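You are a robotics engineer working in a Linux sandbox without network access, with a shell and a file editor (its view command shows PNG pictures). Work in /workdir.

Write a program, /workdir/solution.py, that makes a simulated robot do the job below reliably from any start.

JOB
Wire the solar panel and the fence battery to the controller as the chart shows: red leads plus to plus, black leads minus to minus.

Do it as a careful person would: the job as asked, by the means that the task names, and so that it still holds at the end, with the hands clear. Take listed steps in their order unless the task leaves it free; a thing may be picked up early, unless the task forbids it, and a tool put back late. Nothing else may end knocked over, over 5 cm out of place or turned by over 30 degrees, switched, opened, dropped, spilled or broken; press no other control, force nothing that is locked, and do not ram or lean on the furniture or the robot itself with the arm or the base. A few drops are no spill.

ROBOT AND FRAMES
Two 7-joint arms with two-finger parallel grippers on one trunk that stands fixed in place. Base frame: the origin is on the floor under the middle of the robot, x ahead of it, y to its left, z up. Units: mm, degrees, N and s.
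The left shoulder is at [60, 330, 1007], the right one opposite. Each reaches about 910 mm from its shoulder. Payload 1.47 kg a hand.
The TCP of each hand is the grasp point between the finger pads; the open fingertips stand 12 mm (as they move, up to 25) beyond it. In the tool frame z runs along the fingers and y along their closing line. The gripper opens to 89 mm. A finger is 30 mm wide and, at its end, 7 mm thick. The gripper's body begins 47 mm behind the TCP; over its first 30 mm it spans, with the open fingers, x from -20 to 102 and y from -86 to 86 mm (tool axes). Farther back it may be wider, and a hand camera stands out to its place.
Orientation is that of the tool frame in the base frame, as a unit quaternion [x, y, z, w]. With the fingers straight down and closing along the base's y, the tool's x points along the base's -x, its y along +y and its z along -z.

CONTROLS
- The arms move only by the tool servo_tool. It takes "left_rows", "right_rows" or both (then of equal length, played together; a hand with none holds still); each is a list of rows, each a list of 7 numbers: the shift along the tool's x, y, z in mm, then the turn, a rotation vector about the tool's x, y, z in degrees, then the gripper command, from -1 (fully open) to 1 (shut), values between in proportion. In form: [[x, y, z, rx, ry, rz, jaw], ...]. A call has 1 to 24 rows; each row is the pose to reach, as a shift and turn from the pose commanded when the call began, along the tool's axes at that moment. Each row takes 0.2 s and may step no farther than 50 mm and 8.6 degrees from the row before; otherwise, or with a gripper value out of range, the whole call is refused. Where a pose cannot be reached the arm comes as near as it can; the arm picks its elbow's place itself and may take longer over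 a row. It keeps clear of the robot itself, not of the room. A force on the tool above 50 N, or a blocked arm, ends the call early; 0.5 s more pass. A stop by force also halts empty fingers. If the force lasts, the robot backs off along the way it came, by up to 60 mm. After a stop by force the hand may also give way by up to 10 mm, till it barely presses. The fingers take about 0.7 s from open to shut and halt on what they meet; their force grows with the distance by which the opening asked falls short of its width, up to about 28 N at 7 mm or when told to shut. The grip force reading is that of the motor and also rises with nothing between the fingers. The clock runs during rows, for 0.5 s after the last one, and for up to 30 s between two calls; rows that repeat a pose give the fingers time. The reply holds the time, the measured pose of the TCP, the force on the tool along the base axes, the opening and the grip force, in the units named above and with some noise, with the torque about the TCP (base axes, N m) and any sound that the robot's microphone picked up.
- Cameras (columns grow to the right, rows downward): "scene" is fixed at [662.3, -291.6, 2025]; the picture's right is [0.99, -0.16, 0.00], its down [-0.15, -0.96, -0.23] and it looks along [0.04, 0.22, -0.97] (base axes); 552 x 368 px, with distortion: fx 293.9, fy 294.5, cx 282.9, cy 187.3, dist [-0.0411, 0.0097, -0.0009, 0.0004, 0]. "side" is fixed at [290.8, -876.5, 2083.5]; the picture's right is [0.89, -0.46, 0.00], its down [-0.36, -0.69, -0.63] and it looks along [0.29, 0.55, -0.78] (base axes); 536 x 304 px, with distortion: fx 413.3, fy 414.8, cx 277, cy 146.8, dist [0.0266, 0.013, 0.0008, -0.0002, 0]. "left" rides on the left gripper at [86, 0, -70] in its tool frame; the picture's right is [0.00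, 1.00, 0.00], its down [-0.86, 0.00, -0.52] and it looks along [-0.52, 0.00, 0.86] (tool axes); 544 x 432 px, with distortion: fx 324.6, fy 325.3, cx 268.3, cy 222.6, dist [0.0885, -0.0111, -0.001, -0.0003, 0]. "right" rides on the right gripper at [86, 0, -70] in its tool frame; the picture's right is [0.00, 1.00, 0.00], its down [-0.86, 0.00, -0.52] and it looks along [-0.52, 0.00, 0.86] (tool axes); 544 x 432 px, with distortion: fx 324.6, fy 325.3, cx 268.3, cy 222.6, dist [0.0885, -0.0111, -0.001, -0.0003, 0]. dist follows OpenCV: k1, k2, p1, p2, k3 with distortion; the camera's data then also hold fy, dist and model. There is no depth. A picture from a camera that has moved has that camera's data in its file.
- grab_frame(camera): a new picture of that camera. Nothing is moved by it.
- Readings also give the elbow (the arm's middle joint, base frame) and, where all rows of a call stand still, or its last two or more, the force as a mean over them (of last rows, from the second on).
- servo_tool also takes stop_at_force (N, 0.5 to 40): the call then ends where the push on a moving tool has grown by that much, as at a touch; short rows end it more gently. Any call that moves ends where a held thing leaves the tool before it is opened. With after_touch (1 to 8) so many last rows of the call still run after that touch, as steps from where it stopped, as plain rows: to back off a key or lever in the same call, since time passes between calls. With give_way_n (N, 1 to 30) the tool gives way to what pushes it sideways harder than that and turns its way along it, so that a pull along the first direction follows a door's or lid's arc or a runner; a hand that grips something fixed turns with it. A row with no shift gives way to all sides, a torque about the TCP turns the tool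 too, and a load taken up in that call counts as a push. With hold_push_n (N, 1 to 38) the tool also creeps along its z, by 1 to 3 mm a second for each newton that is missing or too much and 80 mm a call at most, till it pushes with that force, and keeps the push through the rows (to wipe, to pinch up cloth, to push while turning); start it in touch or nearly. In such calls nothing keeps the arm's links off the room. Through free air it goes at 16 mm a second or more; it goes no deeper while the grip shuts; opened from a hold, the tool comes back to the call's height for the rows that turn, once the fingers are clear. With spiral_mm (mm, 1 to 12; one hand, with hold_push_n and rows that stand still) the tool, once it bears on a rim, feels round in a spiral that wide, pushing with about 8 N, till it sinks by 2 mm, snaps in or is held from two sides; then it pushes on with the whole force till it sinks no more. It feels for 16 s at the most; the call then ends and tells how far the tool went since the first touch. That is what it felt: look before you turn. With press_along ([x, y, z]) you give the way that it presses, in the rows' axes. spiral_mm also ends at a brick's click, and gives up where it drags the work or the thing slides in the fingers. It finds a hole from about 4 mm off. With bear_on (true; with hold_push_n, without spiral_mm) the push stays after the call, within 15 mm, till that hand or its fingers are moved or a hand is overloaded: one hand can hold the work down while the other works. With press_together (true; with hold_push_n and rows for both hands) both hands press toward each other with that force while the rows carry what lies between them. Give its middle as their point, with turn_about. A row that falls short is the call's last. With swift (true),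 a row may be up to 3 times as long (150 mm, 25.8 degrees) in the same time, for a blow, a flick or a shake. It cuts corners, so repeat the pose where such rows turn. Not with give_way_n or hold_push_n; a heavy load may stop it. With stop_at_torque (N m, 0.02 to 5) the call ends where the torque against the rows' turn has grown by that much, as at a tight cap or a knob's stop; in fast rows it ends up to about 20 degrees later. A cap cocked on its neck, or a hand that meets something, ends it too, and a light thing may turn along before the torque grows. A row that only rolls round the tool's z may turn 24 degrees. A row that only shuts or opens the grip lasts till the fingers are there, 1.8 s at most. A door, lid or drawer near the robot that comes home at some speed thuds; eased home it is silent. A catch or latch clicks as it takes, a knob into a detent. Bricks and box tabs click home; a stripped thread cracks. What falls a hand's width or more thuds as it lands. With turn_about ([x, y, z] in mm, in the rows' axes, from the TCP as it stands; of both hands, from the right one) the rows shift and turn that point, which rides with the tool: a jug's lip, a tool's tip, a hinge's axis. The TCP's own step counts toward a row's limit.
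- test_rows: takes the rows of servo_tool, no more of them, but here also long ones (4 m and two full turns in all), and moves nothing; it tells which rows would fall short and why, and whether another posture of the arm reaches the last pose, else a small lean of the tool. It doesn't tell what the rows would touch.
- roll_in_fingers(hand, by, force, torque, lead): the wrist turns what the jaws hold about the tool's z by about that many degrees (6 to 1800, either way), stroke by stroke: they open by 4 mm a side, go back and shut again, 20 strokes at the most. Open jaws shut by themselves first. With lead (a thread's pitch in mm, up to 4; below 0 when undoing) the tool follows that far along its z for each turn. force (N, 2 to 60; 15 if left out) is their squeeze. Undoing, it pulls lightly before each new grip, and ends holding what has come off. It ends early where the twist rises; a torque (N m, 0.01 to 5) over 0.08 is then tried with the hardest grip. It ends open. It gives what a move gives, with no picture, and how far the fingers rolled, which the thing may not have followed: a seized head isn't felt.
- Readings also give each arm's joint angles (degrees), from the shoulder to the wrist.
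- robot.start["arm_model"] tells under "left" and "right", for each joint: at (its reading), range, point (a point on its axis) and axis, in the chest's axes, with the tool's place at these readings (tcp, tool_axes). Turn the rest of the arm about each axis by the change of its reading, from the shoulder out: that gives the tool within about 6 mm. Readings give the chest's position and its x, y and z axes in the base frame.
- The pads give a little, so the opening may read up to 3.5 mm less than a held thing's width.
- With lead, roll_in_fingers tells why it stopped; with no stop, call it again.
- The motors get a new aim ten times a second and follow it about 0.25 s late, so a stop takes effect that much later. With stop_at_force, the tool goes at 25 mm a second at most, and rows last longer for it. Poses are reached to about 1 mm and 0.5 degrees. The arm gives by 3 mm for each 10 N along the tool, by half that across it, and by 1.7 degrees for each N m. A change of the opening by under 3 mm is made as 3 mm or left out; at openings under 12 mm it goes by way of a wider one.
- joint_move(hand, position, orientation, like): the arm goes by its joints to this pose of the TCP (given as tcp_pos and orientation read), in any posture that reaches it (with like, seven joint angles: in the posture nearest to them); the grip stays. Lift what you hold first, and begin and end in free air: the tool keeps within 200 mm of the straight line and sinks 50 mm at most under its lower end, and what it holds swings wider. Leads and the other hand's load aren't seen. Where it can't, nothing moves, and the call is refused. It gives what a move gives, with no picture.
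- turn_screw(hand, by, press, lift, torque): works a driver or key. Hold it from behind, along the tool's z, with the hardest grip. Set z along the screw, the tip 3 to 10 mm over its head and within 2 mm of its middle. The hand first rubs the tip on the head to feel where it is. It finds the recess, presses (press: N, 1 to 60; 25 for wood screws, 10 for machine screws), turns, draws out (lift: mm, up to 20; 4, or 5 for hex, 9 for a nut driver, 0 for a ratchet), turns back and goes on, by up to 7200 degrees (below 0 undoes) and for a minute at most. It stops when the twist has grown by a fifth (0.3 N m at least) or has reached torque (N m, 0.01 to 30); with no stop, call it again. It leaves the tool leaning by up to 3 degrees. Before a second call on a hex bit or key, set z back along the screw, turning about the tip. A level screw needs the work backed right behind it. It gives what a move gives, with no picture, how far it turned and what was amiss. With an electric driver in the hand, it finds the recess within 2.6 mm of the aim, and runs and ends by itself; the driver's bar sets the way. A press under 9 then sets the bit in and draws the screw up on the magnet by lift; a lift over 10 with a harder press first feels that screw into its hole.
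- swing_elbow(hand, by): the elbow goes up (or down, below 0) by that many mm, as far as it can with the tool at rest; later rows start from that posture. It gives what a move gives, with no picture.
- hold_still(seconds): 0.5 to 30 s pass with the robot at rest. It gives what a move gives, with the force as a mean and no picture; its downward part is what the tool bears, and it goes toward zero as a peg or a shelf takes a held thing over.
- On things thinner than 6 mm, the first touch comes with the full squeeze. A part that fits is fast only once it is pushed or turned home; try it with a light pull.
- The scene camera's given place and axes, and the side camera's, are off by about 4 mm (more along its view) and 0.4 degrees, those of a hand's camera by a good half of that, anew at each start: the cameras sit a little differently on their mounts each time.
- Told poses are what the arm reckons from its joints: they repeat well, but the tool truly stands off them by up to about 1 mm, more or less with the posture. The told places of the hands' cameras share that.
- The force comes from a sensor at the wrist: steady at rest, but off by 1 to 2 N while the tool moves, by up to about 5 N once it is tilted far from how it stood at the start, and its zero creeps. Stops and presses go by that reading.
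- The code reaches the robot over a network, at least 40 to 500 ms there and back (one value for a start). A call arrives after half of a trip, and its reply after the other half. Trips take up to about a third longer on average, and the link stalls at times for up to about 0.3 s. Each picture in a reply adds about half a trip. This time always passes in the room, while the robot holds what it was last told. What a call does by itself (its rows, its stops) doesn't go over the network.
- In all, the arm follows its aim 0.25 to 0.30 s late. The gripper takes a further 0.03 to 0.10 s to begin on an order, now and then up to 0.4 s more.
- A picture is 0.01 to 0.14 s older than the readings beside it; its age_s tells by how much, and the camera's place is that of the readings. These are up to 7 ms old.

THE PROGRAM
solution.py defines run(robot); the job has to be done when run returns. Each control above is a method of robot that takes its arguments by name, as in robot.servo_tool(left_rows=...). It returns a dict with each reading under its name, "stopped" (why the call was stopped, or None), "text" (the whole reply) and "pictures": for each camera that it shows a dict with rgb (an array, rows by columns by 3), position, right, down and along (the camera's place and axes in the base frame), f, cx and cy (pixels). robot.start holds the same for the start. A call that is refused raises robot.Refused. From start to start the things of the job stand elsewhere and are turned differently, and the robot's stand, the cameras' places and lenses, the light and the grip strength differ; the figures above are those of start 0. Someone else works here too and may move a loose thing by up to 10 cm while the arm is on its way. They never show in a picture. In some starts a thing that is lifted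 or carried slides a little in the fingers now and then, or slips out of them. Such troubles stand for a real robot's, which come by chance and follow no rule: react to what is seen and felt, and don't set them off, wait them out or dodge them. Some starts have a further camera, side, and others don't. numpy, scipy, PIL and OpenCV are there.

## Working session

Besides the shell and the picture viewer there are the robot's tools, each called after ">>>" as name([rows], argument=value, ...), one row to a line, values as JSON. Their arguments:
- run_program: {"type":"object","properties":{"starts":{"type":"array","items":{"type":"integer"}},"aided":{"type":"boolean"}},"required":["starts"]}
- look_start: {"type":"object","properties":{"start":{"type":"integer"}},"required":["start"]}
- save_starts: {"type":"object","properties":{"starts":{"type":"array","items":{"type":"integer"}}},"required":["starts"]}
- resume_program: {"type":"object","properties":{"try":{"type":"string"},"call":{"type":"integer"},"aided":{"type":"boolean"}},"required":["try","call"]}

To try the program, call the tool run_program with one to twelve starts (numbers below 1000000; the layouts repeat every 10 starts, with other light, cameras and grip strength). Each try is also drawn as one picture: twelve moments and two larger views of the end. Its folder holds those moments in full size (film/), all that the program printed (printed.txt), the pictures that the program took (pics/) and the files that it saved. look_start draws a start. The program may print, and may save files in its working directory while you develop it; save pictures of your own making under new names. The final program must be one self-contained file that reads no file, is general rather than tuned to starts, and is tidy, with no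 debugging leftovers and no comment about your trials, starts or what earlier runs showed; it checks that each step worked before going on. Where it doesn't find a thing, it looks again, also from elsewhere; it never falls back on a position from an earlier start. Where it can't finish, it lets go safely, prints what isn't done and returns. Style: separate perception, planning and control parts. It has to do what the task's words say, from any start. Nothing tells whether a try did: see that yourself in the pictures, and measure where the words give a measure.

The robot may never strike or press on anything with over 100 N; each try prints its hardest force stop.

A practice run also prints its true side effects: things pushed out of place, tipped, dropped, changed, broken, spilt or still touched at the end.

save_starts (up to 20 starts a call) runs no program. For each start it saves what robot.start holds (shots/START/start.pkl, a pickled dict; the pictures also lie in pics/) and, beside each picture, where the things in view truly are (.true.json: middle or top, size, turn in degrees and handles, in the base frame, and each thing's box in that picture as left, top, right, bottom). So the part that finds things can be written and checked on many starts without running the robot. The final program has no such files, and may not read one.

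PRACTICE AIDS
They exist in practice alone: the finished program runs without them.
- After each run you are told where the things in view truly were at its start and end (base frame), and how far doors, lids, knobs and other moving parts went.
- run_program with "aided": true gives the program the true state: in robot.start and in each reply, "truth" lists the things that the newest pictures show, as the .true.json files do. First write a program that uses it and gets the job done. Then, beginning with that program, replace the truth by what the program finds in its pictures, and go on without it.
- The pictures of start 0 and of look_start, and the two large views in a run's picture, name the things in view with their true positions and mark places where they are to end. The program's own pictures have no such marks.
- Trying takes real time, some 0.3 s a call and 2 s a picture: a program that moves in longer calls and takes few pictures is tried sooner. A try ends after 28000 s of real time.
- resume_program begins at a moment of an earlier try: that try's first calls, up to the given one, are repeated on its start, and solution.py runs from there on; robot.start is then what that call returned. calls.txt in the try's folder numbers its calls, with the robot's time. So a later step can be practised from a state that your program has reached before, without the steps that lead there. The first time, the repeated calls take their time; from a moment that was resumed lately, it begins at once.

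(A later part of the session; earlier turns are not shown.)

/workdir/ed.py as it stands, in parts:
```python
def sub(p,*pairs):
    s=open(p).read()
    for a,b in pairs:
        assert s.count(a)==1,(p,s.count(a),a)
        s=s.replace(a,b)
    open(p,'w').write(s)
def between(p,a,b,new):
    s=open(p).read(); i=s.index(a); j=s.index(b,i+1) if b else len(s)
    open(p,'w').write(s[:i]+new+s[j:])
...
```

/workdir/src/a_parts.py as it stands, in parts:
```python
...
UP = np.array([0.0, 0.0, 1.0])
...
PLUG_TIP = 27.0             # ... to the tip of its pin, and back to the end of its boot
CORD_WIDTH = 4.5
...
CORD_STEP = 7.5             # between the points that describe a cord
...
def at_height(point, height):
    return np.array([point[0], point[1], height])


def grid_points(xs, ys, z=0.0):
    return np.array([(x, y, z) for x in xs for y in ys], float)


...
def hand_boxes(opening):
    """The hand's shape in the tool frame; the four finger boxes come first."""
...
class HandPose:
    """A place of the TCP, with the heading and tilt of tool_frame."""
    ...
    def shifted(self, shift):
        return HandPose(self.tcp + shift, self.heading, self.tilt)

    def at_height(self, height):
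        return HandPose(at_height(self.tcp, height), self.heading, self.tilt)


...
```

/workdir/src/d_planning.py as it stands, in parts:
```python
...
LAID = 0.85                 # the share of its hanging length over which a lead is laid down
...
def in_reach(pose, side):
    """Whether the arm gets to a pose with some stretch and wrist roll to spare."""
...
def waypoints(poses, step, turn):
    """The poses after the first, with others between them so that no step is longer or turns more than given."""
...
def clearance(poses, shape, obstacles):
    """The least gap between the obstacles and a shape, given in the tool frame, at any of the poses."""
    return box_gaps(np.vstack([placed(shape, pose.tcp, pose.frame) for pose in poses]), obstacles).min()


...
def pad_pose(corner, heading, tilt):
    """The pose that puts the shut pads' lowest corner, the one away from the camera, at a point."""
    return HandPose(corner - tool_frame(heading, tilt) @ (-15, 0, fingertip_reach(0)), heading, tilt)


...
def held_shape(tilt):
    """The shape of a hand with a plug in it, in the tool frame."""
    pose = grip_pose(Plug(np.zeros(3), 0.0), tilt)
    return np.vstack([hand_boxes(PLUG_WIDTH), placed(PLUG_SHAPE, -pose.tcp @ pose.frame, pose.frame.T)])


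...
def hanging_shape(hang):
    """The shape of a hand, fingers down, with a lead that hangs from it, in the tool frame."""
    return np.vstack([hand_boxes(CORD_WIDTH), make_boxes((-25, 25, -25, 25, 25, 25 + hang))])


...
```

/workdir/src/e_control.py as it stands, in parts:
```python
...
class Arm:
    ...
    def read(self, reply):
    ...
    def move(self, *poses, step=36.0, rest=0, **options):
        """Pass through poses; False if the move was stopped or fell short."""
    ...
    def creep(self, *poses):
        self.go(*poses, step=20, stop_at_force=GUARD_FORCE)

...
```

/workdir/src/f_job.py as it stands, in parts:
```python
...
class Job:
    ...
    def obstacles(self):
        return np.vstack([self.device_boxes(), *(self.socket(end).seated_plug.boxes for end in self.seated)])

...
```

```bash
cd /workdir && cat src/d_planning.py
```

```text
# ============================================================================
# Planning
# ============================================================================

SHOULDER = np.array([60.0, 330.0, 1007.0])
TRAVEL_HEIGHT = 150.0       # of the TCP over the bench: the fingertips pass over the battery
TOW_HEIGHT = 75.0           # ... while a lead trails from the hand
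STAND_OFF = 28.0            # from the pin's tip to the socket while the camera checks both
LAID = 0.85                 # the share of its hanging length over which a lead is laid down
WORK_STRIP = 165.0          # the depth of bench in front of the controller that the plans count on


@dataclass
class Grasp:
    """Where the hand takes a plug or a cord, and its opening on the way there."""
    pose: HandPose
    opening: float


def azimuth(point, side):
    return float(heading_of(point - SHOULDER * (1, side, 1)))


def in_reach(pose, side):
    """Whether the arm gets to a pose with some stretch and wrist roll to spare."""
    along = pose.frame[:, 2]
    to_shoulder = SHOULDER * (1, side, 1) - (pose.tcp - 247 * along)
    axial = to_shoulder @ along
    radial = np.linalg.norm(to_shoulder - axial * along) - 76
    return np.hypot(axial, radial) <= 628 and abs(pose.heading - azimuth(pose.tcp, side)) <= 135


def waypoints(poses, step, turn):
    """The poses after the first, with others between them so that no step is longer or turns more than given."""
    way = []
    for start, end in zip(poses, poses[1:]):
        shift, heading, tilt = end.tcp - start.tcp, end.heading - start.heading, end.tilt - start.tilt
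        count = int(np.ceil(max(np.linalg.norm(shift) / step, np.hypot(heading, tilt) / turn, 0.5)))
        way += [HandPose(start.tcp + k * shift, start.heading + k * heading, start.tilt + k * tilt)
                for k in np.arange(1, count + 1) / count]
    return way


def clearance(poses, shape, obstacles):
    """The least gap between the obstacles and a shape, given in the tool frame, at any of the poses."""
    return box_gaps(np.vstack([placed(shape, pose.tcp, pose.frame) for pose in poses]), obstacles).min()


def route(poses, shape, obstacles, lowest):
    """A way from the first pose to the last: up, level over those between, and down; no higher than it must be."""
    for height in max(lowest, poses[0].tcp[2], poses[-1].tcp[2]) + np.arange(0.0, 200.0, 25.0):
        level = [pose.at_height(height) for pose in poses]
        if clearance(waypoints(level, 20, 15), shape, obstacles) > 10:
            break
    return [*level, poses[-1]]


# ---- Views -----------------------------------------------------------------

def camera_pose(position, heading, tilt):
    return HandPose(np.asarray(position, float) - tool_frame(heading, tilt) @ CAMERA_PLACE, heading, tilt)


def view_pose(target, side, obstacles, headings, tilts, distances):
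    """The first of these poses that is in reach and clear and has the camera aimed at a target; else None."""
    for distance, tilt, heading in itertools.product(distances, tilts, headings):
        position = target - distance * tool_frame(heading, tilt - CAMERA_TILT)[:, 2]
        pose = camera_pose(position, heading, tilt)
        in_sight = point_gaps(np.linspace(target, position, 30)[3:], obstacles).min() > 5
        if in_sight and in_reach(pose, side) and clearance([pose], hand_boxes(FULL_OPENING), obstacles) > 12:
            return pose
    return None


# ---- Grasps ----------------------------------------------------------------

def pad_pose(corner, heading, tilt):
    """The pose that puts the shut pads' lowest corner, the one away from the camera, at a point."""
    return HandPose(corner - tool_frame(heading, tilt) @ (-15, 0, fingertip_reach(0)), heading, tilt)


def grip_pose(plug, tilt):
    """The pose that holds a plug by its sides, with the fingers ending short of its nose."""
    behind = 30 * np.cos(np.radians(tilt)) - 7
    return pad_pose(plug.middle - behind * direction(plug.heading) - 5.5 * UP, plug.heading, tilt)


def held_shape(tilt):
    """The shape of a hand with a plug in it, in the tool frame."""
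    pose = grip_pose(Plug(np.zeros(3), 0.0), tilt)
    return np.vstack([hand_boxes(PLUG_WIDTH), placed(PLUG_SHAPE, -pose.tcp @ pose.frame, pose.frame.T)])


def grasp_fits(grasp, side, obstacles, plugs):
    """Whether a grasp is in reach, with the hand clear of the obstacles and the fingers clear of other plugs."""
    shape = hand_boxes(grasp.opening)
    return (in_reach(grasp.pose, side) and clearance([grasp.pose], shape, obstacles) > 6
            and all(clearance([grasp.pose], shape[:4], plug.boxes) > 1 for plug in plugs))


def plug_grasp(plug, side, obstacles, other_plugs):
    """A grasp in which a lying plug can be put into a socket, or None."""
    grasps = (Grasp(grip_pose(plug, tilt), opening) for opening in (36, 24) for tilt in (20, 30, 42, 10))
    return next((grasp for grasp in grasps if grasp_fits(grasp, side, obstacles, other_plugs)), None)


def cord_grasp(cord, best_index, side, obstacles, plugs, bench, bench_front):
    """A grasp on a cord as near to one of its points as can be, and the index of its point; else None, None."""
    indices = [k for k in range(3, len(cord) - 3) if cord[k][0] > bench_front]
    for k in sorted(indices, key=lambda k: abs(k - best_index)):
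        tangent = float(heading_of(cord[k + 1] - cord[k - 1]))
        headings = sorted(wrapped(tangent + np.array([0.0, 180.0])), key=abs)
        for skew, tilt, heading in itertools.product((0, 25, -25), (20, 5, 35), headings):
            corner = at_height(cord[k] - 4 * direction(heading + skew), bench + 1.5)
            grasp = Grasp(pad_pose(corner, heading + skew, tilt), 26)
            if grasp_fits(grasp, side, obstacles, plugs):
                return grasp, k
    return None, None


# ---- Carrying leads --------------------------------------------------------

def socket_view_pose(socket):
    """The pose from which the camera sees both the held plug and the socket before it."""
    middle = socket.mouth - (STAND_OFF + PLUG_TIP) * direction(socket.heading) + 12 * UP
    return grip_pose(Plug(middle, socket.heading), 42)


def tow_poses(start, socket, side, device):
    """The poses on the way to a socket that draw a trailing lead round the outer corner of a device."""
    goal = socket_view_pose(socket)
    outline_points = corners(device.boxes).reshape(-1, 3)
    front, outer = outline_points[:, 0].min(), (side * outline_points[:, 1]).max()
    lane = min(goal.tcp[0], front - 55)
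    lean = -side * 35.0
    via = []
    if start.tcp[0] > front - 30:
        wide = side * max(side * start.tcp[1] - 30, outer + 60)
        if side * (wide - start.tcp[1]) > 0:
            via.append(HandPose(np.array([start.tcp[0], wide, 0]), start.heading, start.tilt))
        via.append(HandPose(np.array([lane, wide, 0]), lean, start.tilt))
    elif side * (start.tcp[1] - goal.tcp[1]) > 130:
        via.append(HandPose(np.array([lane, start.tcp[1] - side * 50, 0]), lean, start.tilt))
    if via:
        via.append(HandPose(np.array([lane, goal.tcp[1], 0]), lean, start.tilt))
    return [start, *via, goal]


def laying_place(home, hang, obstacles, strangers, bench_front, tether=None):
    """A clear place near home for the tips of a hanging lead, which will lie from there toward the robot.

    A tether is the point to which the lead is fixed, with the length of cord from there to the hand.
    """
    tips = home + grid_points(np.arange(-60.0, 221.0, 15.0), np.arange(-270.0, 271.0, 15.0))
    strips = np.vstack([make_boxes((x - LAID * hang, x, y - 35, y + 35, z, z + 60)) for x, y, z in tips])
    cost = 0.05 * level_distance(tips, home) + 3 * np.maximum(50 - box_gaps(strips, obstacles), 0)
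    cost += 5 * np.maximum(bench_front - 20 - (tips[:, 0] - LAID * hang), 0)
    if len(strangers):
        cost += 1.5 * np.maximum(25 - point_gaps(strangers, strips).min(axis=0), 0)
    if tether is not None:
        cost += 5 * np.maximum(np.linalg.norm(tips + hang * UP - tether[0], axis=1) - (tether[1] - 30), 0)
    return tips[cost.argmin()]


def hanging_shape(hang):
    """The shape of a hand, fingers down, with a lead that hangs from it, in the tool frame."""
    return np.vstack([hand_boxes(CORD_WIDTH), make_boxes((-25, 25, -25, 25, 25, 25 + hang))])


def laying_poses(tip, hang, heading):
    """The poses that set a hanging lead down tips first and lay it toward the robot."""
    return [pad_pose(tip + np.array([-back * hang, 0, up * hang + 10]), heading, 0.0)
            for back, up in ((0, 1), (0.15, 0.85), (0.55, 0.55), (LAID, 0))]


# ---- Pushing the battery ---------------------------------------------------

PUSH_LENGTHS = np.arange(0.0, 221.0, 10.0)
PUSH_ARCS = list(itertools.product((0.0, 90.0, -90.0, 180.0), (0.0, 0.15, -0.15, 0.3, -0.3, 0.45, -0.45)))


def battery_state(battery):
    """The battery's middle and heading as (x, y, z, heading)."""
    return np.array([*(battery.face + BATTERY_SIZE[0] / 2 * direction(battery.heading)), battery.heading])


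def battery_at(state):
    return Device('battery', state[:3] - BATTERY_SIZE[0] / 2 * direction(state[3]), state[3])


def battery_boxes(states):
    return np.vstack([battery_at(state).boxes for state in states])


def pushed(states, turn, bend, length):
    """The states after pushes; each has a heading from the battery's own and a bend in degrees for each mm."""
    swing = bend * length
    chord = (length * np.sinc(swing / 360))[..., None] * direction(states[..., 3] + turn + swing / 2)
    return np.concatenate([states[..., :3] + chord, (states[..., 3] + swing)[..., None]], axis=-1)


def misplacement(states, controller, margin=0.0):
    """How far each state is from standing in line with the controller, clear of its sockets and in a cord's reach."""
    depth, width, _ = BATTERY_SIZE
    local = np.vstack([grid_points((-depth / 2, depth / 2), (-width / 2, width / 2)), (-depth / 2, 0, 0)])
    points = (spread(states, local) - controller.face) @ level_frame(controller.heading)
    face = points[:, 4]
    excesses = (-45 - points[:, :4, 0].min(axis=1), face[:, 0] - 60, points[:, :4, 1].max(axis=1) + 115,
                np.hypot(face[:, 0], face[:, 1] + CONTROLLER_PAIR) - 240,
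                np.abs(wrapped(states[:, 3] - controller.heading)) - 28)
    return sum(np.maximum(excess + margin, 0) for excess in excesses)


@dataclass
class Push:
    """A push on the battery with both fingertips of the right hand (see pushed)."""
    start: np.ndarray
    turn: float
    bend: float
    length: float

    @property
    def states(self):
        return pushed(self.start, self.turn, self.bend, PUSH_LENGTHS[PUSH_LENGTHS <= self.length])

    @property
    def on_end(self):
        return abs(self.turn) == 90

    @property
    def opening(self):
        return 50.0 if self.on_end else 80.0

    def hand_pose(self, state, short=0.0):
        """The hand's pose for a state: low on a broad side, which tips more easily, and higher on an end."""
        to_side, rise, tilt = (BATTERY_SIZE[1] / 2, 28, 15) if self.on_end else (BATTERY_SIZE[0] / 2, 2, 28)
        heading = wrapped(self.start[3] + self.turn) + state[3] - self.start[3]
        touch = state[:3] - (to_side + short) * direction(heading) + rise * UP
        return HandPose(touch - tool_frame(heading, tilt) @ (15, 0, fingertip_reach(self.opening)), heading, tilt)

    def free_length(self, fixed, bench_front):
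        """How far it goes with the hand in reach, the battery on the bench and neither meeting a fixed thing."""
        states, shape = self.states, hand_boxes(self.opening)
        gaps = box_gaps(battery_boxes(states), fixed)
        for k, state in enumerate(states):
            pose = self.hand_pose(state, 0 if k else 12)
            if (gaps[k] < min(5, gaps[0] - 0.5) or state[0] < min(bench_front + 55, self.start[0])
                    or not in_reach(pose, RIGHT) or clearance([pose], shape, fixed) < 6):
                return PUSH_LENGTHS[max(k - 1, 0)]
        return self.length


def battery_pushes(battery, controller, fixed, bench_front):
    """One or two pushes that best bring the battery in line with the controller; none if it is, or none helps."""
    start = battery_state(battery)
    if misplacement(start[None], controller)[0] == 0:
        return []

    def free_length(state, arc):
        return Push(state, *arc, PUSH_LENGTHS[-1]).free_length(fixed, bench_front)

    firsts = np.array([(*arc, length) for arc in PUSH_ARCS
                       for length in np.arange(10.0, free_length(start, arc) + 1, 10.0)]).reshape(-1, 3)
    seconds = np.array([(*arc, length) for arc in PUSH_ARCS for length in PUSH_LENGTHS])
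    halfway = pushed(start, *firsts.T)
    ends = pushed(halfway[:, None], *seconds.T)
    costs = misplacement(ends.reshape(-1, 4), controller, 12).reshape(ends.shape[:2])
    costs += 0.03 * (firsts[:, 2:] + seconds[:, 2]) + 6 * (seconds[:, 2] > 0)
    limit, free = misplacement(start[None], controller, 12)[0], {}
    for i, j in zip(*np.unravel_index(np.argsort(costs, axis=None), costs.shape)):
        if costs[i, j] >= limit:
            break
        arc, length = tuple(seconds[j, :2]), seconds[j, 2]
        if length == 0:
            return [Push(start, *firsts[i])]
        if (i, arc) not in free:
            free[i, arc] = free_length(halfway[i], arc)
        if length <= free[i, arc]:
            return [Push(start, *firsts[i]), Push(halfway[i], *arc, length)]
    return []
```

```bash
cd /workdir && cat src/e_control.py
```

```text
# ============================================================================
# Control
# ============================================================================

GUARD_FORCE = 12.0          # ends any slow move near the things on the bench


class Setback(Exception):
    """A step has not worked out; the job recovers from it and tries again."""


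class Arm:
    """One arm with its gripper and camera, and their latest readings."""

    def __init__(self, robot, side):
        self.robot, self.side = robot, side
        self.name = 'left' if side == LEFT else 'right'
        self.asked_opening = FULL_OPENING
        self.mount_error = np.zeros(3)
        self.read(robot.start)

    def read(self, reply):
        self.reply = reply
        self.frame = Rotation.from_quat(reply[f'{self.name}_orientation']).as_matrix()
        self.pose = HandPose(np.array(reply[f'{self.name}_tcp_pos'], float),
                             float(wrapped(heading_of(self.frame[:, 1]) + 90.0)),
                             float(np.degrees(np.arctan2(self.frame[2, 0], -self.frame[2, 2]))))
        self.force = np.array(reply[f'{self.name}_ft_force'], float)
        self.opening = reply[f'{self.name}_width']

    def call(self, control, **arguments):
        try:
            self.read(control(**arguments))
        except self.robot.Refused as refusal:
            raise Setback(f'a move was refused ({refusal})') from None

    def move(self, *poses, step=36.0, rest=0, **options):
        """Pass through poses; False if the move was stopped or fell short."""
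        way = waypoints([self.pose, *poses], step, 7.0) + [poses[-1] if poses else self.pose] * rest
        jaw = 1 - 2 * self.asked_opening / FULL_OPENING
        for first in range(0, len(way), 24):
            part = way[first:first + 24]
            rows = [[*((pose.tcp - self.pose.tcp) @ self.frame).tolist(),
                     *Rotation.from_matrix(self.frame.T @ pose.frame).as_rotvec(degrees=True).tolist(), jaw]
                    for pose in part]
            self.call(self.robot.servo_tool, **{f'{self.name}_rows': rows}, **options)
            if self.reply['stopped'] or np.linalg.norm(self.pose.tcp - part[-1].tcp) > 12:
                return False
        return True

    def shift(self, shift, **options):
        return self.move(self.pose.shifted(shift), **options)

    def go(self, *poses, **options):
        """Pass through poses, and take it as a setback if that fails."""
        if not self.move(*poses, **options):
            raise Setback(self.reply['stopped'] or 'the arm fell short of its goal')

    def creep(self, *poses):
        self.go(*poses, step=20, stop_at_force=GUARD_FORCE)

    def travel(self, goal, obstacles, bench):
        """Take the empty hand to a pose high over the bench."""
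        shape = hand_boxes(max(self.opening, self.asked_opening))
        self.go(*route([self.pose, goal], shape, obstacles, bench + TRAVEL_HEIGHT))

    def swing(self, pose):
        """Go by the joints to a pose in free air, with the elbow out so that the wrist stays bent."""
        turn = azimuth(pose.tcp, self.side)
        self.call(self.robot.joint_move, hand=self.name, position=pose.tcp.tolist(),
                  orientation=Rotation.from_matrix(pose.frame).as_quat().tolist(),
                  like=[-self.side * turn - 95, 60, 118, 135, -70, 70, self.side * (pose.heading - turn) + 50])

    def grip(self, opening):
        self.asked_opening = opening
        self.move(rest=2)

    @property
    def holds_plug(self):
        return self.asked_opening == 0 and abs(self.opening - PLUG_WIDTH) < 2.5

    def look(self):
        picture = self.robot.grab_frame(camera=self.name)['pictures'][self.name]
        return View(picture, self.pose.tcp, self.frame, self.opening, self.mount_error)

    def calibrate(self, views):
        """Correct the camera's place, in these views and all later ones, by where they show the open fingers."""
        error, _ = mount_error(views)
        self.mount_error = self.mount_error + error
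        for view in views:
            view.position = view.position + view.tool @ error


def take(arm, grasp, obstacles, bench, lift):
    """Come down on a grasp until the fingertips touch, rise by lift and shut; gives the height over the plan's."""
    arm.asked_opening = grasp.opening
    arm.travel(grasp.pose.at_height(bench + TRAVEL_HEIGHT), obstacles, bench)
    arm.creep(grasp.pose.shifted(18 * UP))
    arm.move(grasp.pose.shifted(-7 * UP), step=2, stop_at_force=4)
    if arm.pose.tcp[2] - grasp.pose.tcp[2] > 6:
        raise Setback('the fingers came down on something')
    arm.shift(lift * UP)
    arm.grip(0)
    return arm.pose.tcp[2] - grasp.pose.tcp[2]


def let_go(arm, opening, away):
    """Open the fingers a little and draw the hand off."""
    arm.grip(opening)
    arm.shift(away, step=20)


def push_home(arm, ahead, unloaded, limit):
    """Push a plug on in small steps, easing any sideways load; True once it is heard to snap in."""
    start = arm.pose.tcp
    while 'snap' not in arm.reply['text']:
        load = arm.force - unloaded
        if -load @ ahead > limit or (arm.pose.tcp - start) @ ahead > 18 or arm.opening < PLUG_WIDTH - 3:
            return False
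        sideways = load - (load @ ahead) * ahead
        arm.shift(2 * ahead + np.clip(0.08 * sideways, -0.5, 0.5) * (np.linalg.norm(sideways) > 5), step=1, rest=2)
    return True


def plug_in(arm, touch):
    """From near the pose at which the pin's tip meets the socket's face, feel for the hole and push the plug home."""
    ahead = direction(touch.heading)

    def depth():
        return (arm.pose.tcp - touch.tcp) @ ahead

    arm.creep(touch.shifted(-18 * ahead), touch.shifted(-5 * ahead))
    unloaded = arm.force
    arm.move(touch.shifted(7 * ahead), step=1.5, stop_at_force=7)
    for width in (None, 4, 10):
        if width is not None:
            arm.move(rest=2, hold_push_n=9, spiral_mm=width, press_along=(ahead @ arm.frame).tolist())
        snapped = push_home(arm, ahead, unloaded, 26 if depth() > 3.5 else 13)
        if not snapped and depth() > 4.5:
            snapped = push_home(arm, ahead, unloaded, 26)
        ease_off(arm, ahead, unloaded)
        if snapped or depth() > 4.5:
            return snapped and holds_against_pull(arm, ahead)
    return False


def ease_off(arm, ahead, unloaded):
    """Take back the push that the arm's own give has stored."""
    arm.shift(0.3 * min((arm.force - unloaded) @ ahead, 0) * ahead, step=2, rest=2)


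def holds_against_pull(arm, ahead):
    """Whether a plug stays in its socket under a light pull."""
    start, before = arm.pose.tcp, arm.force
    arm.shift(-3 * ahead, step=1, rest=2)
    held = (start - arm.pose.tcp) @ ahead < 2.2 and (arm.force - before) @ ahead > 2
    arm.shift(3 * ahead, step=1.5)
    return held


def slide_battery(arm, push, obstacles, bench):
    """Make a push and draw the hand off again."""
    states = push.states
    start = push.hand_pose(states[0], short=12)
    arm.asked_opening = push.opening
    arm.travel(start.at_height(bench + TRAVEL_HEIGHT), obstacles, bench)
    arm.creep(start)
    arm.move(*[push.hand_pose(state, short=-3) for state in states], stop_at_force=36)
    arm.shift(-14 * direction(arm.pose.heading), step=7)
```

```bash
cd /workdir && cat src/f_job.py dev.py build.sh
```

```text
# ============================================================================
# The job
# ============================================================================

DEVICE_ON = {LEFT: 'panel', RIGHT: 'battery'}
COLOURS_ON = {LEFT: ('black', 'red'), RIGHT: ('red', 'black')}      # the inner sockets first
ATTEMPTS = 10               # for each lead, in each round
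ROUNDS = 3
CLEAR_LEAD = 1.15           # the score above which a lead is taken as found


@dataclass(frozen=True)
class Terminal:
    """One of the eight sockets: the side whose arm and leads serve it, its colour and the device it is on."""
    side: int
    colour: str
    kind: str

    def __str__(self):
        pair = f' {DEVICE_ON[self.side]}' if self.kind == 'controller' else ''
        return f"the {self.kind}'s{pair} {'plus' if self.colour == 'red' else 'minus'} socket"


def terminals(side, colour):
    return [Terminal(side, colour, kind) for kind in ('controller', DEVICE_ON[side])]


TERMINALS = [terminal for side in (RIGHT, LEFT) for colour in COLOURS_ON[side] for terminal in terminals(side, colour)]


class Job:
    """What is known of the bench, and the steps that wire it."""

    def __init__(self, robot):
        self.arms = {side: Arm(robot, side) for side in (LEFT, RIGHT)}
        self.devices = {}
        self.seated = set()
        self.bench = None

    # ---- What is known -----------------------------------------------------

    def socket(self, terminal):
        return self.devices[terminal.kind].socket(terminal.colour, terminal.side if terminal.kind == 'controller' else 0)

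    def anchor(self, side, colour):
        """The plug of a lead that is seated already, or None."""
        return next((self.socket(end).seated_plug for end in terminals(side, colour) if end in self.seated), None)

    def device_boxes(self, *but):
        return np.vstack([device.boxes for kind, device in self.devices.items() if kind not in but])

    @property
    def obstacles(self):
        return np.vstack([self.device_boxes(), *(self.socket(end).seated_plug.boxes for end in self.seated)])

    @property
    def bench_front(self):
        return self.devices['controller'].face[0] - WORK_STRIP

    def place(self, ahead, left, up=0.0):
        """A point measured from the bench under the middle of the controller's face."""
        return at_height(self.devices['controller'].face, self.bench) + (ahead, left, up)

    # ---- Looking -----------------------------------------------------------

    def survey(self):
        """Find the three devices and the bench's height, and calibrate both cameras on the way."""
        for attempt in range(3):
            back, up, skew = -25.0 * attempt, 40.0 * attempt, (0, 15, -15)[attempt]
            views = {}
            for side, spots in ((LEFT, ((510, 200, -15), (530, 20, -25))), (RIGHT, ((510, -230, 10), (530, -50, 20)))):
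                arm = self.arms[side]
                views[side] = []
                for x, y, heading in spots:
                    arm.go(camera_pose((x + back, y, 1040 + up), heading + skew, 50))
                    views[side].append(arm.look())
                self.park(arm)
                arm.calibrate(views[side] + [arm.look()])
            controller = find_devices(views[LEFT], np.arange(700.0, 861.0, 8.0)).get('controller')
            if controller is None:
                continue
            self.bench = controller.face[2] + 3 - SOCKET_HEIGHT
            heights = [self.bench + SOCKET_HEIGHT]
            found = {side: find_devices(views[side], heights) for side in views}
            self.devices = {**self.devices, **found[RIGHT], **found[LEFT]}
            if len(self.devices) == 3:
                return
        missing = {'controller', 'panel', 'battery'} - set(self.devices)
        raise Setback(f"cannot find the {' or the '.join(sorted(missing))}")

    def look_at(self, arm, target, headings, tilts, distances):
        """A view of a target from the first pose that suits, or None if none does."""
        pose = view_pose(target, arm.side, self.device_boxes(), headings, tilts, distances)
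        if pose is None:
            return None
        arm.asked_opening = FULL_OPENING
        arm.travel(pose, self.obstacles, self.bench)
        return arm.look()

    def find_battery(self):
        """Measure the battery's pose afresh, since it stands loose."""
        arm, known = self.arms[RIGHT], self.devices['battery']
        looks = [(known.face, known.heading)] + [(self.place(x, y, SOCKET_HEIGHT), heading) for x, y, heading in (
            (-40, -220, 0), (-60, -120, 25), (0, -300, -25), (-60, -120, -25), (60, -260, 25))]
        for target, heading in looks:
            view = self.look_at(arm, target, (heading, 0), (58, 48), (290, 350))
            if view is not None:
                battery = tracked_battery(view, known) or find_devices([view], [known.face[2]]).get('battery')
                if battery is not None:
                    self.devices['battery'] = battery
                    return
        raise Setback('cannot find the battery')

    def bench_map(self, view, colour, middle, reach):
        seated = [self.socket(end).seated_plug for end in self.seated]
        front = self.bench_front - 15
        area = (max(middle[0] - reach, front - 70), middle[0] + reach, middle[1] - reach, middle[1] + reach)
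        return BenchMap(view, colour, self.bench, front, self.device_boxes(), seated, area)

    def find_leads(self, side, wanted):
        """The unfinished leads of a side by colour, looking from more places until the wanted ones show."""
        colours = [colour for colour in COLOURS_ON[side] if not self.seated.issuperset(terminals(side, colour))]
        spots = [(-100, 390), (40, 390), (-110, 200), (-130, 520), (130, 300), (-120, 40)]
        if any(self.anchor(side, colour) is not None for colour in wanted):
            spots.insert(0, (-110, 240))
        leads, maps = {}, []
        for count, (x, y) in enumerate(spots, 1):
            target = self.place(x, side * y)
            view = self.look_at(self.arms[side], target, (0, -side * 25, side * 25), (33, 42), (380, 320))
            for colour in colours if view is not None else ():
                maps.append(self.bench_map(view, colour, target, 330))
                lead = maps[-1].lead(self.anchor(side, colour))
                if lead is not None and lead.score > (leads[colour].score if colour in leads else CLEAR_LEAD):
                    leads[colour] = lead
            if all(colour in leads and (count > 1 or leads[colour].score > 1.45) for colour in wanted):
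                return leads
        for colour in set(wanted) - set(leads):
            parts = [chart.partial_lead(self.anchor(side, colour)) for chart in maps if chart.colour == colour]
            parts = [part for part in parts if part is not None and part.score > 0.4]
            if parts:
                leads[colour] = max(parts, key=lambda part: part.score)
        return leads

    def hover(self, arm, colour, point, heading, attempt):
        """The map of a near view of a point that is about to be grasped; each attempt looks from another side."""
        heading = heading + (0, 30, -30)[attempt % 3]
        view = self.look_at(arm, point, (heading, 0, -arm.side * 40), (33, 45, 55), (245, 300, 360))
        if view is None:
            raise Setback('there is no place from which to look closely')
        return self.bench_map(view, colour, point, 70)

    def check_sockets(self, side):
        """Look at the sockets of a side and forget any plug that is not in its socket after all."""
        arm = self.arms[side]
        for kind in ('controller', DEVICE_ON[side]):
            doubtful = [end for end in self.seated if end.side == side and end.kind == kind]
            for turn in (0, 30, -30):
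                if not doubtful:
                    break
                socket = self.socket(doubtful[0])
                view = self.look_at(arm, socket.seated_plug.middle, (socket.heading + turn,), (48, 56), (240, 300))
                doubtful = [end for end in doubtful if view is None or not plug_is_seated(view, self.socket(end))]
            self.seated.difference_update(doubtful)

    # ---- Making room -------------------------------------------------------

    def line_up_battery(self):
        """Slide the battery beside the controller if it stands in the way, after taking leads out of its path."""
        arm = self.arms[RIGHT]
        for attempt in range(7):
            self.find_battery()
            pushes = battery_pushes(self.devices['battery'], self.devices['controller'],
                                    self.device_boxes('battery'), self.bench_front)
            if not pushes:
                return
            sweep = np.vstack([battery_boxes(push.states[1:]) for push in pushes])
            leads = self.find_leads(RIGHT, [colour for colour in COLOURS_ON[RIGHT] if not self.anchor(RIGHT, colour)])
            in_path = [colour for colour, lead in leads.items() if point_gaps(lead.points, sweep).min() < 3]
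            if in_path and attempt < 4:
                self.relay(arm, in_path[0], leads, attempt, keep_clear=sweep)
            else:
                slide_battery(arm, pushes[0], self.obstacles, self.bench)
                self.devices['battery'] = battery_at(pushes[0].states[-1])
                self.rise(arm, TRAVEL_HEIGHT)

    def relay(self, arm, colour, leads, attempt, keep_clear=()):
        """Lift a lead by its cord and lay it down where its plugs are easy to take."""
        side, lead, anchor = arm.side, leads[colour], self.anchor(arm.side, colour)
        last = len(lead.cord) - 1
        plugs = [plug for each in leads.values() for plug in each.plugs]
        grasp, index = cord_grasp(lead.cord, last // 2 if anchor is None else 5, side, self.obstacles, plugs,
                                  self.bench, self.bench_front)
        if grasp is None:
            raise Setback(f'the {colour} cord cannot be reached')
        hang = CORD_STEP * (max(index, last - index) if anchor is None else index) + 2 * PLUG_TIP
        if anchor is not None and index > last // 4:
            hang = 30.0
        home = at_height(self.socket(terminals(side, colour)[1]).mouth, self.bench) + (-45, side * 60, 0)
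        strangers = np.vstack([np.zeros((0, 3)), *(each.points for each in leads.values() if each is not lead)])
        tether = None if anchor is None else (anchor.boot, CORD_STEP * (last - index))
        tip = laying_place(home, hang, np.vstack([self.obstacles, *([keep_clear] if len(keep_clear) else [])]),
                           strangers, self.bench_front, tether)
        ends = (lead.cord[0] + lead.cord[-1]) / 2 if anchor is None else lead.cord[0]
        heading = np.clip(wrapped(grasp.pose.heading - heading_of(ends - lead.cord[index])), -95, 95)
        take(arm, grasp, self.obstacles, self.bench, lift=0.8)
        if not 0.8 < arm.opening < 2 * CORD_WIDTH - 2:
            raise Setback(f'the fingers missed the {colour} cord')
        laying = laying_poses(tip, hang, float(heading))
        shape = hanging_shape(hang) if anchor is None else hand_boxes(CORD_WIDTH)
        upright = HandPose(at_height(arm.pose.tcp, laying[0].tcp[2]), arm.pose.heading, 0.0)
        arm.creep(arm.pose.shifted(min(hang, 110) * UP), *route([upright, laying[0]], shape, self.obstacles, 0),
                  *laying[1:])
        let_go(arm, 26, 40 * UP)

    # ---- Wiring ------------------------------------------------------------

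    def wire(self, side, colour):
        """Seat both plugs of a lead, trying again after each setback."""
        arm = self.arms[side]
        for attempt in range(ATTEMPTS):
            open_ends = [end for end in terminals(side, colour) if end not in self.seated]
            if not open_ends:
                return
            try:
                self.unwind(arm)
                if side == RIGHT:
                    self.line_up_battery()
                self.connect(arm, open_ends[0], attempt)
            except Setback as setback:
                print(f'Setback at {open_ends[0]}: {setback}')
                self.recover(arm)
                self.check_sockets(side)

    def connect(self, arm, terminal, attempt):
        """Bring a loose plug into a socket, or else lay its lead out so that the next attempt can."""
        side, colour = terminal.side, terminal.colour
        leads = self.find_leads(side, [colour])
        if colour not in leads:
            raise Setback(f'cannot find the {colour} lead')
        plugs = [plug for lead in leads.values() for plug in lead.plugs]
        for plug in sorted(leads[colour].plugs, key=lambda plug: side * plug.middle[1]):
            others = [other for other in plugs if other is not plug]
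            if plug.middle[0] > self.bench_front and plug_grasp(plug, side, self.obstacles, others):
                break
        else:
            self.relay(arm, colour, leads, attempt)
            return
        near = [seen for seen in self.hover(arm, colour, plug.middle, plug.heading, attempt).plugs(3)
                if seen.score > 0.45 and level_distance(seen.middle, plug.middle) < 20
                and abs(wrapped(seen.heading - plug.heading)) < 35]
        if not near:
            raise Setback(f'the {colour} plug is not where it was seen')
        grasp = plug_grasp(near[0], side, self.obstacles, others) or plug_grasp(plug, side, self.obstacles, others)
        rise = take(arm, grasp, self.obstacles, self.bench, lift=1.5)
        if not arm.holds_plug:
            raise Setback(f'the fingers missed the {colour} plug')
        socket, tilt = self.socket(terminal), grasp.pose.tilt
        poses = tow_poses(arm.pose, socket, side, self.devices[DEVICE_ON[side]])
        if self.anchor(side, colour) is not None:
            poses = [poses[0], poses[-1]]
        arm.creep(*route(poses, held_shape(tilt), self.obstacles, self.bench + TOW_HEIGHT))
        self.insert(arm, socket, tilt, rise)
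        self.seated.add(terminal)
        let_go(arm, 24, 60 * UP - 15 * direction(socket.heading))

    def insert(self, arm, socket, tilt, rise):
        """Line the held plug up with a socket by sight and seat it; look again if the first try fails."""
        level = grip_pose(Plug(np.zeros(3), 0.0), tilt).shifted(rise * UP)
        for _ in range(2):
            if not arm.holds_plug:
                raise Setback('the plug has slipped out of the fingers')
            view = arm.look()
            frame = arm.frame @ level.frame.T
            offset = held_plug_offset(view, arm.pose.tcp - frame @ level.tcp, frame)
            seen = find_socket(view, socket)
            if seen is None or offset is None:
                raise Setback('the socket is not where it was seen' if seen is None else 'the held plug does not show')
            middle = seen.mouth - level_frame(seen.heading) @ (offset + (PLUG_TIP - 1, 0, -rise))
            if plug_in(arm, grip_pose(Plug(middle, seen.heading), tilt)):
                return
            arm.go(arm.pose.shifted(-30 * direction(seen.heading)), step=4, stop_at_force=35)
            arm.creep(socket_view_pose(seen))
        raise Setback('the plug does not go home')

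    # ---- Resting and recovering --------------------------------------------

    def rise(self, arm, height):
        if arm.pose.tcp[2] < self.bench + height:
            arm.move(arm.pose.at_height(self.bench + height), step=25)

    def unwind(self, arm):
        """Bring the arm back to its plain posture, high over its side of the bench."""
        self.rise(arm, 260)
        arm.swing(HandPose(self.place(-170, arm.side * 300, 270), 0.0, 33.0))

    def park(self, arm):
        if self.bench is not None:
            self.rise(arm, 260)
        arm.swing(HandPose(np.array([450.0, arm.side * 450.0, 1050.0]), arm.side * 10.0, 20.0))

    def recover(self, arm):
        """Lay down whatever the hand holds, open it and lift it clear."""
        try:
            if arm.holds_plug and arm.pose.tcp[2] > self.bench + 45:
                back = arm.pose.shifted(-np.clip(arm.pose.tcp[0] - self.bench_front - 65, 0, 30) * direction(0.0))
                arm.move(back, step=10, stop_at_force=GUARD_FORCE)
            if arm.asked_opening == 0:
                if arm.opening > 0.8:
                    arm.move(HandPose(at_height(arm.pose.tcp, self.bench + 32), arm.pose.heading,
                                      min(arm.pose.tilt, 30.0)), step=15, stop_at_force=5)
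                arm.grip(26)
            self.rise(arm, TRAVEL_HEIGHT)
        except Setback as setback:
            print(f'Setback while letting go: {setback}')

    def carry_out(self):
        for arm in self.arms.values():
            self.park(arm)
        self.survey()
        for _ in range(ROUNDS):
            for side in (RIGHT, LEFT):
                if any(end.side == side and end not in self.seated for end in TERMINALS):
                    for colour in COLOURS_ON[side]:
                        self.wire(side, colour)
                    self.check_sockets(side)
                    self.park(self.arms[side])
            if self.seated.issuperset(TERMINALS):
                return


def run(robot):
    job = Job(robot)
    try:
        job.carry_out()
    except Setback as setback:
        print(f'Giving up: {setback}')
        for arm in job.arms.values():
            job.recover(arm)
    empty = [str(terminal) for terminal in TERMINALS if terminal not in job.seated]
    print(f"Not done: no plug in {', '.join(empty)}." if empty else 'Done: all eight plugs are seated.')


# ---- development tracing ----
import pickle as _pk, time as _tm, traceback as _tb
_LOG=[]; _T={'t':0,'truth':[],'n':0,'pic':0}; _OUT=open('trace.txt','w')
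def _p(*a):
    print('%4d %5.0fs'%(_T['n'],_T['t']),*a,file=_OUT,flush=True)
def _f(v):
    if isinstance(v,Plug): return 'P(%s %.0f s%.2f)'%(np.round(v.middle,1),v.heading,v.score)
    if isinstance(v,Lead): return 'L(%s s%.2f)'%(' '.join(map(_f,v.plugs)),v.score)
    if isinstance(v,Device): return '%s(%s %.1f)'%(v.kind,np.round(v.face,1),v.heading)
    if isinstance(v,Socket): return 'S(%s %.1f)'%(np.round(v.mouth,1),v.heading)
    if isinstance(v,HandPose): return 'H(%s %.0f %.0f)'%(np.round(v.tcp),v.heading,v.tilt)
    if isinstance(v,Grasp): return 'G(%s %d)'%(_f(v.pose),v.opening)
    if isinstance(v,Push): return 'Push(%d %.2f %d)'%(v.turn,v.bend,v.length)
    if isinstance(v,dict): return '{'+', '.join('%s:%s'%(k,_f(x)) for k,x in v.items())+'}'
    if isinstance(v,(list,tuple)): return '['+', '.join(map(_f,v))+']'
    if isinstance(v,np.ndarray): return str(np.round(v,1)) if v.size<6 else '..'
    if isinstance(v,float): return '%.1f'%v
    if isinstance(v,(str,int,Terminal,bool,np.bool_,type(None))): return str(v)
    return '.'
def _truth():
    return ' '.join('%s%s/%d%s'%(t['name'][0] if 'plug' in t['name'] else 'BAT',[int(c) for c in t['centre']],wrapped(t['yaw']+90),'' if t['tilt'] in(0,90) else '~%d'%t['tilt']) for t in _T['truth'] if 'lead' not in t['name'])
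def _wrap(owner,name,before=False,truth=False):
    fn=getattr(owner,name,None) if owner else globals().get(name)
    if fn is None: return
    def w(*a,**k):
        if before: _p('>',name,*[x for x in map(_f,a) if x not in('.','..')])
        r=fn(*a,**k)
        if not before: _p('  ',name,'=',_f(r),('| '+_truth()) if truth else '')
        return r
    setattr(owner,name,w) if owner else globals().__setitem__(name,w)
for _n in 'mount_error find_devices tracked_battery battery_pushes take plug_in find_socket held_plug_offset push_home holds_against_pull plug_is_seated laying_place cord_grasp'.split(): _wrap(None,_n,truth=_n in('tracked_battery',))
for _n in 'connect relay check_sockets recover insert'.split(): _wrap(Job,_n,before=True)
_wrap(None,'take',before=True); _wrap(Job,'find_leads',truth=True)
_pl=BenchMap.plugs
def _plugs(s,most=6):
    r=_pl(s,most)
    if most==3: _p('   hover',_f(r[:2]),'|',_truth())
    return r
BenchMap.plugs=_plugs
_call=Arm.call
def _c(s,control,**k):
    _T['n']+=1; _call(s,control,**k); r=s.reply; _T['t']=r['time_s']
    rows=k.get(s.name+'_rows'); heard=[l for l in r['text'].split('\n') if l.startswith('heard')]
    small=rows and max(np.linalg.norm(x[:3]) for x in rows)<12
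    if r['stopped'] or heard or small or np.linalg.norm(s.force)>6:
        _p('      .',np.round(s.pose.tcp,1),'f',s.force,'w',s.opening,(r['stopped'] or '')[:60],*heard,*[x for x in k if x=='spiral_mm'])
Arm.call=_c
_mv=Arm.move
def _m(s,*poses,**k):
    ok=_mv(s,*poses,**k)
    if not ok and not s.reply['stopped']: _p('   SHORT at',_f(s.pose),'q',np.round(s.reply[s.name+'_joint angles']),'goal',_f(list(poses)),[l for l in s.reply['text'].split('\n') if not l.startswith(('left_','right_','time','chest'))])
    return ok
Arm.move=_m
_rec=Job.recover; _T['set']=0
def _r(s,arm):
    _rec(s,arm); _T['set']+=1
    if _T['set']>=5: raise SystemError('too many setbacks')
Job.recover=_r
def _look(s):
    r=s.robot.grab_frame(camera=s.name); _T['n']+=1; _T['truth']=r.get('truth',[]); _T['pic']+=1; pic=r['pictures'][s.name]
    tag=[f.f_code.co_name for f in [x[0] for x in _tb.walk_stack(_tb.sys._getframe())][1:6] if f.f_code.co_name not in('w','look_at')][0]
    _LOG.append(dict(tag=tag,n=_T['n'],pic=dict(pic),tcp=s.pose.tcp,tool=s.frame,opening=s.opening,err=s.mount_error,truth=_T['truth'],side=s.side))
    _p('   pic',_T['pic'],tag,_f(s.pose),'q',np.round(s.reply[s.name+'_joint angles']).astype(int))
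    return View(pic,s.pose.tcp,s.frame,s.opening,s.mount_error)
Arm.look=_look
_run=run; _print=print
def run(robot):
    globals()['print']=lambda *a,**k:(_print(*a,**k),_p('!!',*a)) if 'file' not in k else _print(*a,**k)
    try: _run(robot)
    except SystemError as e: _print(e)
    finally: _pk.dump(_LOG,open('log.pkl','wb')); _print('time',_T['t'],'calls',_T['n'])
#!/bin/bash
cd /workdir; python - "$@" <<'P'
import sys
parts=[open('src/%s.py'%n).read().strip('\n') for n in 'a_parts b_perception c_leads d_planning e_control f_job'.split()]
s='\n\n\n'.join(parts)+'\n'
for extra in sys.argv[1:]: s+=open(extra).read()
open('solution.py','w').write(s); compile(s,'solution.py','exec'); print(len(s.split('\n')),'lines')
P
```

```bash
cd /workdir && cat ed.py && cat > /tmp/e1.py <<'E'
exec(open('ed.py').read())
between(D,'def route(','# ---- Views','''def reachable(pose, side):
    """The pose itself if it is in reach; else one that is tilted, or tilted and lowered, until it is."""
    options = (HandPose(pose.tcp - drop * UP, pose.heading, pose.tilt + lean)
               for drop in np.arange(0.0, 201.0, 20.0) for lean in (0, 15, -15, 30, -30, 45))
    return next((option for option in options if option.tilt < 60 and in_reach(option, side)), pose)


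def route(poses, side, shape, obstacles, lowest):
    """A way from the first pose to the last over those between, raised until it is clear of the obstacles."""
    for height in lowest + np.arange(0.0, 250.0, 25.0):
        raised = [pose if pose.tcp[2] >= height else reachable(pose.at_height(height), side) for pose in poses]
        if clearance(waypoints(raised, 20, 15), shape, obstacles) > 10:
            break
    return [*raised, poses[-1]]


''')
sub(D,("""    tips = home + grid_points(np.arange(-60.0, 221.0, 15.0), np.arange(-270.0, 271.0, 15.0))
""","""    tips = home + grid_points(np.arange(-60.0, 301.0, 15.0), np.arange(-300.0, 301.0, 15.0))
"""),
("cost += 5 * np.maximum(bench_front - 20 - (tips[:, 0] - LAID * hang), 0)","cost += 20 * np.maximum(bench_front - (tips[:, 0] - LAID * hang), 0)"),
("""def laying_poses(tip, hang, heading):""","""def laying_poses(tip, hang, heading, side):"""),
("""    return [pad_pose(tip + np.array([-back * hang, 0, up * hang + 10]), heading, 0.0)
""","""    return [reachable(pad_pose(tip + np.array([-back * hang, 0, up * hang + 10]), heading, 0.0), side)
"""),
("LAID = 0.85 ","LONGEST_HANG = 230.0        # what hangs farther than this from the hand trails on the bench\nLAID = 0.85 "),
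)
sub(E,("route([self.pose, goal], shape,","route([self.pose, goal], self.side, shape,"))
sub(F,("""        hang = CORD_STEP * (max(index, last - index) if anchor is None else index) + 2 * PLUG_TIP
""","""        hang = min(CORD_STEP * (max(index, last - index) if anchor is None else index) + 2 * PLUG_TIP, LONGEST_HANG)
"""),
("""        laying = laying_poses(tip, hang, float(heading))
        shape = hanging_shape(hang) if anchor is None else hand_boxes(CORD_WIDTH)
        upright = HandPose(at_height(arm.pose.tcp, laying[0].tcp[2]), arm.pose.heading, 0.0)
        arm.creep(arm.pose.shifted(min(hang, 110) * UP), *route([upright, laying[0]], shape, self.obstacles, 0),
                  *laying[1:])
""","""        laying = laying_poses(tip, hang, float(heading), side)
        lifted = reachable(arm.pose.shifted(min(hang, 110) * UP), side)
        arm.creep(lifted, *route([lifted, laying[0]], side, hand_boxes(CORD_WIDTH), self.obstacles,
                                 self.bench + hang + 35), *laying[1:])
"""),
("route(poses, held_shape(tilt),","route(poses, side, held_shape(tilt),"),
("arm.move(arm.pose.at_height(self.bench + height), step=25)","arm.move(reachable(arm.pose.at_height(self.bench + height), arm.side), step=25)"),
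)
between(D,'def hanging_shape(','def laying_poses(','')
E
python /tmp/e1.py && ./build.sh dev.py && sed -n '/^def laying_place/,/^# ---- Pushing/p' src/d_planning.py
```

```text
def sub(p,*pairs):
    s=open(p).read()
    for a,b in pairs:
        assert s.count(a)==1,(p,s.count(a),a)
        s=s.replace(a,b)
    open(p,'w').write(s)
def between(p,a,b,new):
    s=open(p).read(); i=s.index(a); j=s.index(b,i+1) if b else len(s)
    open(p,'w').write(s[:i]+new+s[j:])
A,B,C,D,E,F=['src/%s.py'%n for n in 'a_parts b_perception c_leads d_planning e_control f_job'.split()]
1502 lines
def laying_place(home, hang, obstacles, strangers, bench_front, tether=None):
    """A clear place near home for the tips of a hanging lead, which will lie from there toward the robot.

    A tether is the point to which the lead is fixed, with the length of cord from there to the hand.
    """
    tips = home + grid_points(np.arange(-60.0, 301.0, 15.0), np.arange(-300.0, 301.0, 15.0))
    strips = np.vstack([make_boxes((x - LAID * hang, x, y - 35, y + 35, z, z + 60)) for x, y, z in tips])
    cost = 0.05 * level_distance(tips, home) + 3 * np.maximum(50 - box_gaps(strips, obstacles), 0)
    cost += 20 * np.maximum(bench_front - (tips[:, 0] - LAID * hang), 0)
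    if len(strangers):
        cost += 1.5 * np.maximum(25 - point_gaps(strangers, strips).min(axis=0), 0)
    if tether is not None:
        cost += 5 * np.maximum(np.linalg.norm(tips + hang * UP - tether[0], axis=1) - (tether[1] - 30), 0)
    return tips[cost.argmin()]


def laying_poses(tip, hang, heading, side):
    """The poses that set a hanging lead down tips first and lay it toward the robot."""
    return [reachable(pad_pose(tip + np.array([-back * hang, 0, up * hang + 10]), heading, 0.0), side)
            for back, up in ((0, 1), (0.15, 0.85), (0.55, 0.55), (LAID, 0))]


# ---- Pushing the battery ---------------------------------------------------
```

>>> run_program(starts=[2,0], aided=true)

```text
start 2: the program ran to its end; ended at 320 s after 144 calls; force stops 0; side effects: none; picture: runs/018_start2/film.png
truly, at the start (base frame, mm): red lead middle [598.0, 600.0, 743.0]; red plug middle [708.0, 582.0, 747.0], turned -113.0 degrees; red plug middle [687.0, 532.0, 747.0], turned -113.0 degrees; black lead middle [576.0, 284.0, 743.0]; black plug middle [648.0, 369.0, 747.0], turned -54.0 degrees; black plug middle [679.0, 325.0, 747.0], turned -54.0 degrees; red lead middle [788.0, -142.0, 743.0]; red plug middle [890.0, -188.0, 747.0], turned -128.0 degrees; red plug middle [855.0, -229.0, 747.0], turned -128.0 degrees; black lead middle [694.0, -511.0, 743.0]; black plug middle [764.0, -425.0, 747.0], turned -53.0 degrees; black plug middle [797.0, -468.0, 747.0], turned -53.0 degrees; fence battery middle [624.0, -88.0, 793.0], turned -70.0 degrees
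truly, at the end (base frame, mm): red lead middle [598.0, 600.0, 743.0]; red plug middle [708.0, 582.0, 747.0], turned -113.0 degrees; red plug middle [687.0, 532.0, 747.0], turned -113.0 degrees; black lead middle [576.0, 284.0, 743.0]; black plug middle [648.0, 369.0, 747.0], turned -54.0 degrees; black plug middle [679.0, 325.0, 747.0], turned -54.0 degrees; red lead middle [562.0, -299.0, 748.0]; red plug middle [694.0, -301.0, 747.0], turned -102.0 degrees; red plug middle [621.0, -381.0, 749.0], turned -112.0 degrees; black lead middle [694.0, -511.0, 743.0]; black plug middle [764.0, -425.0, 747.0], turned -53.0 degrees; black plug middle [797.0, -468.0, 747.0], turned -53.0 degrees; fence battery middle [642.0, -165.0, 793.0], turned -79.0 degrees
Setback at the controller's battery plus socket: the arm fell short of its goal
Setback at the controller's battery plus socket: the arm fell short of its goal
Setback at the controller's battery plus socket: the arm fell short of its goal
Setback at the controller's battery plus socket: the arm fell short of its goal
Setback at the controller's battery plus socket: the arm fell short of its goal
too many setbacks
time 319.7 calls 144

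start 0: the program ran to its end; ended at 226 s after 104 calls; force stops 0; side effects: none; picture: runs/018_start0/film.png
truly, at the start (base frame, mm): red lead middle [551.0, 420.0, 743.0]; red plug middle [646.0, 479.0, 747.0], turned -73.0 degrees; red plug middle [662.0, 427.0, 747.0], turned -73.0 degrees; black lead middle [586.0, 305.0, 743.0]; black plug middle [670.0, 377.0, 747.0], turned -63.0 degrees; black plug middle [695.0, 329.0, 747.0], turned -63.0 degrees; red lead middle [568.0, -335.0, 743.0]; red plug middle [676.0, -307.0, 747.0], turned -89.0 degrees; red plug middle [677.0, -361.0, 747.0], turned -89.0 degrees; black lead middle [718.0, -381.0, 743.0]; black plug middle [784.0, -286.0, 747.0], turned -69.0 degrees; black plug middle [803.0, -336.0, 747.0], turned -69.0 degrees; fence battery middle [653.0, -105.0, 793.0], turned -68.0 degrees
truly, at the end (base frame, mm): red lead middle [551.0, 420.0, 743.0]; red plug middle [646.0, 479.0, 747.0], turned -73.0 degrees; red plug middle [662.0, 427.0, 747.0], turned -73.0 degrees; black lead middle [586.0, 305.0, 743.0]; black plug middle [670.0, 377.0, 747.0], turned -63.0 degrees; black plug middle [695.0, 329.0, 747.0], turned -63.0 degrees; red lead middle [568.0, -335.0, 743.0]; red plug middle [676.0, -307.0, 747.0], turned -89.0 degrees; red plug middle [677.0, -361.0, 747.0], turned -89.0 degrees; black lead middle [718.0, -381.0, 743.0]; black plug middle [784.0, -286.0, 747.0], turned -69.0 degrees; black plug middle [803.0, -336.0, 747.0], turned -69.0 degrees; fence battery middle [685.0, -180.0, 793.0], turned -68.0 degrees
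Setback at the controller's battery plus socket: the arm fell short of its goal
Setback at the controller's battery plus socket: the arm fell short of its goal
Setback at the controller's battery plus socket: the arm fell short of its goal
Setback at the controller's battery plus socket: the arm fell short of its goal
Setback at the controller's battery plus socket: the arm fell short of its goal
too many setbacks
time 225.6 calls 104
```

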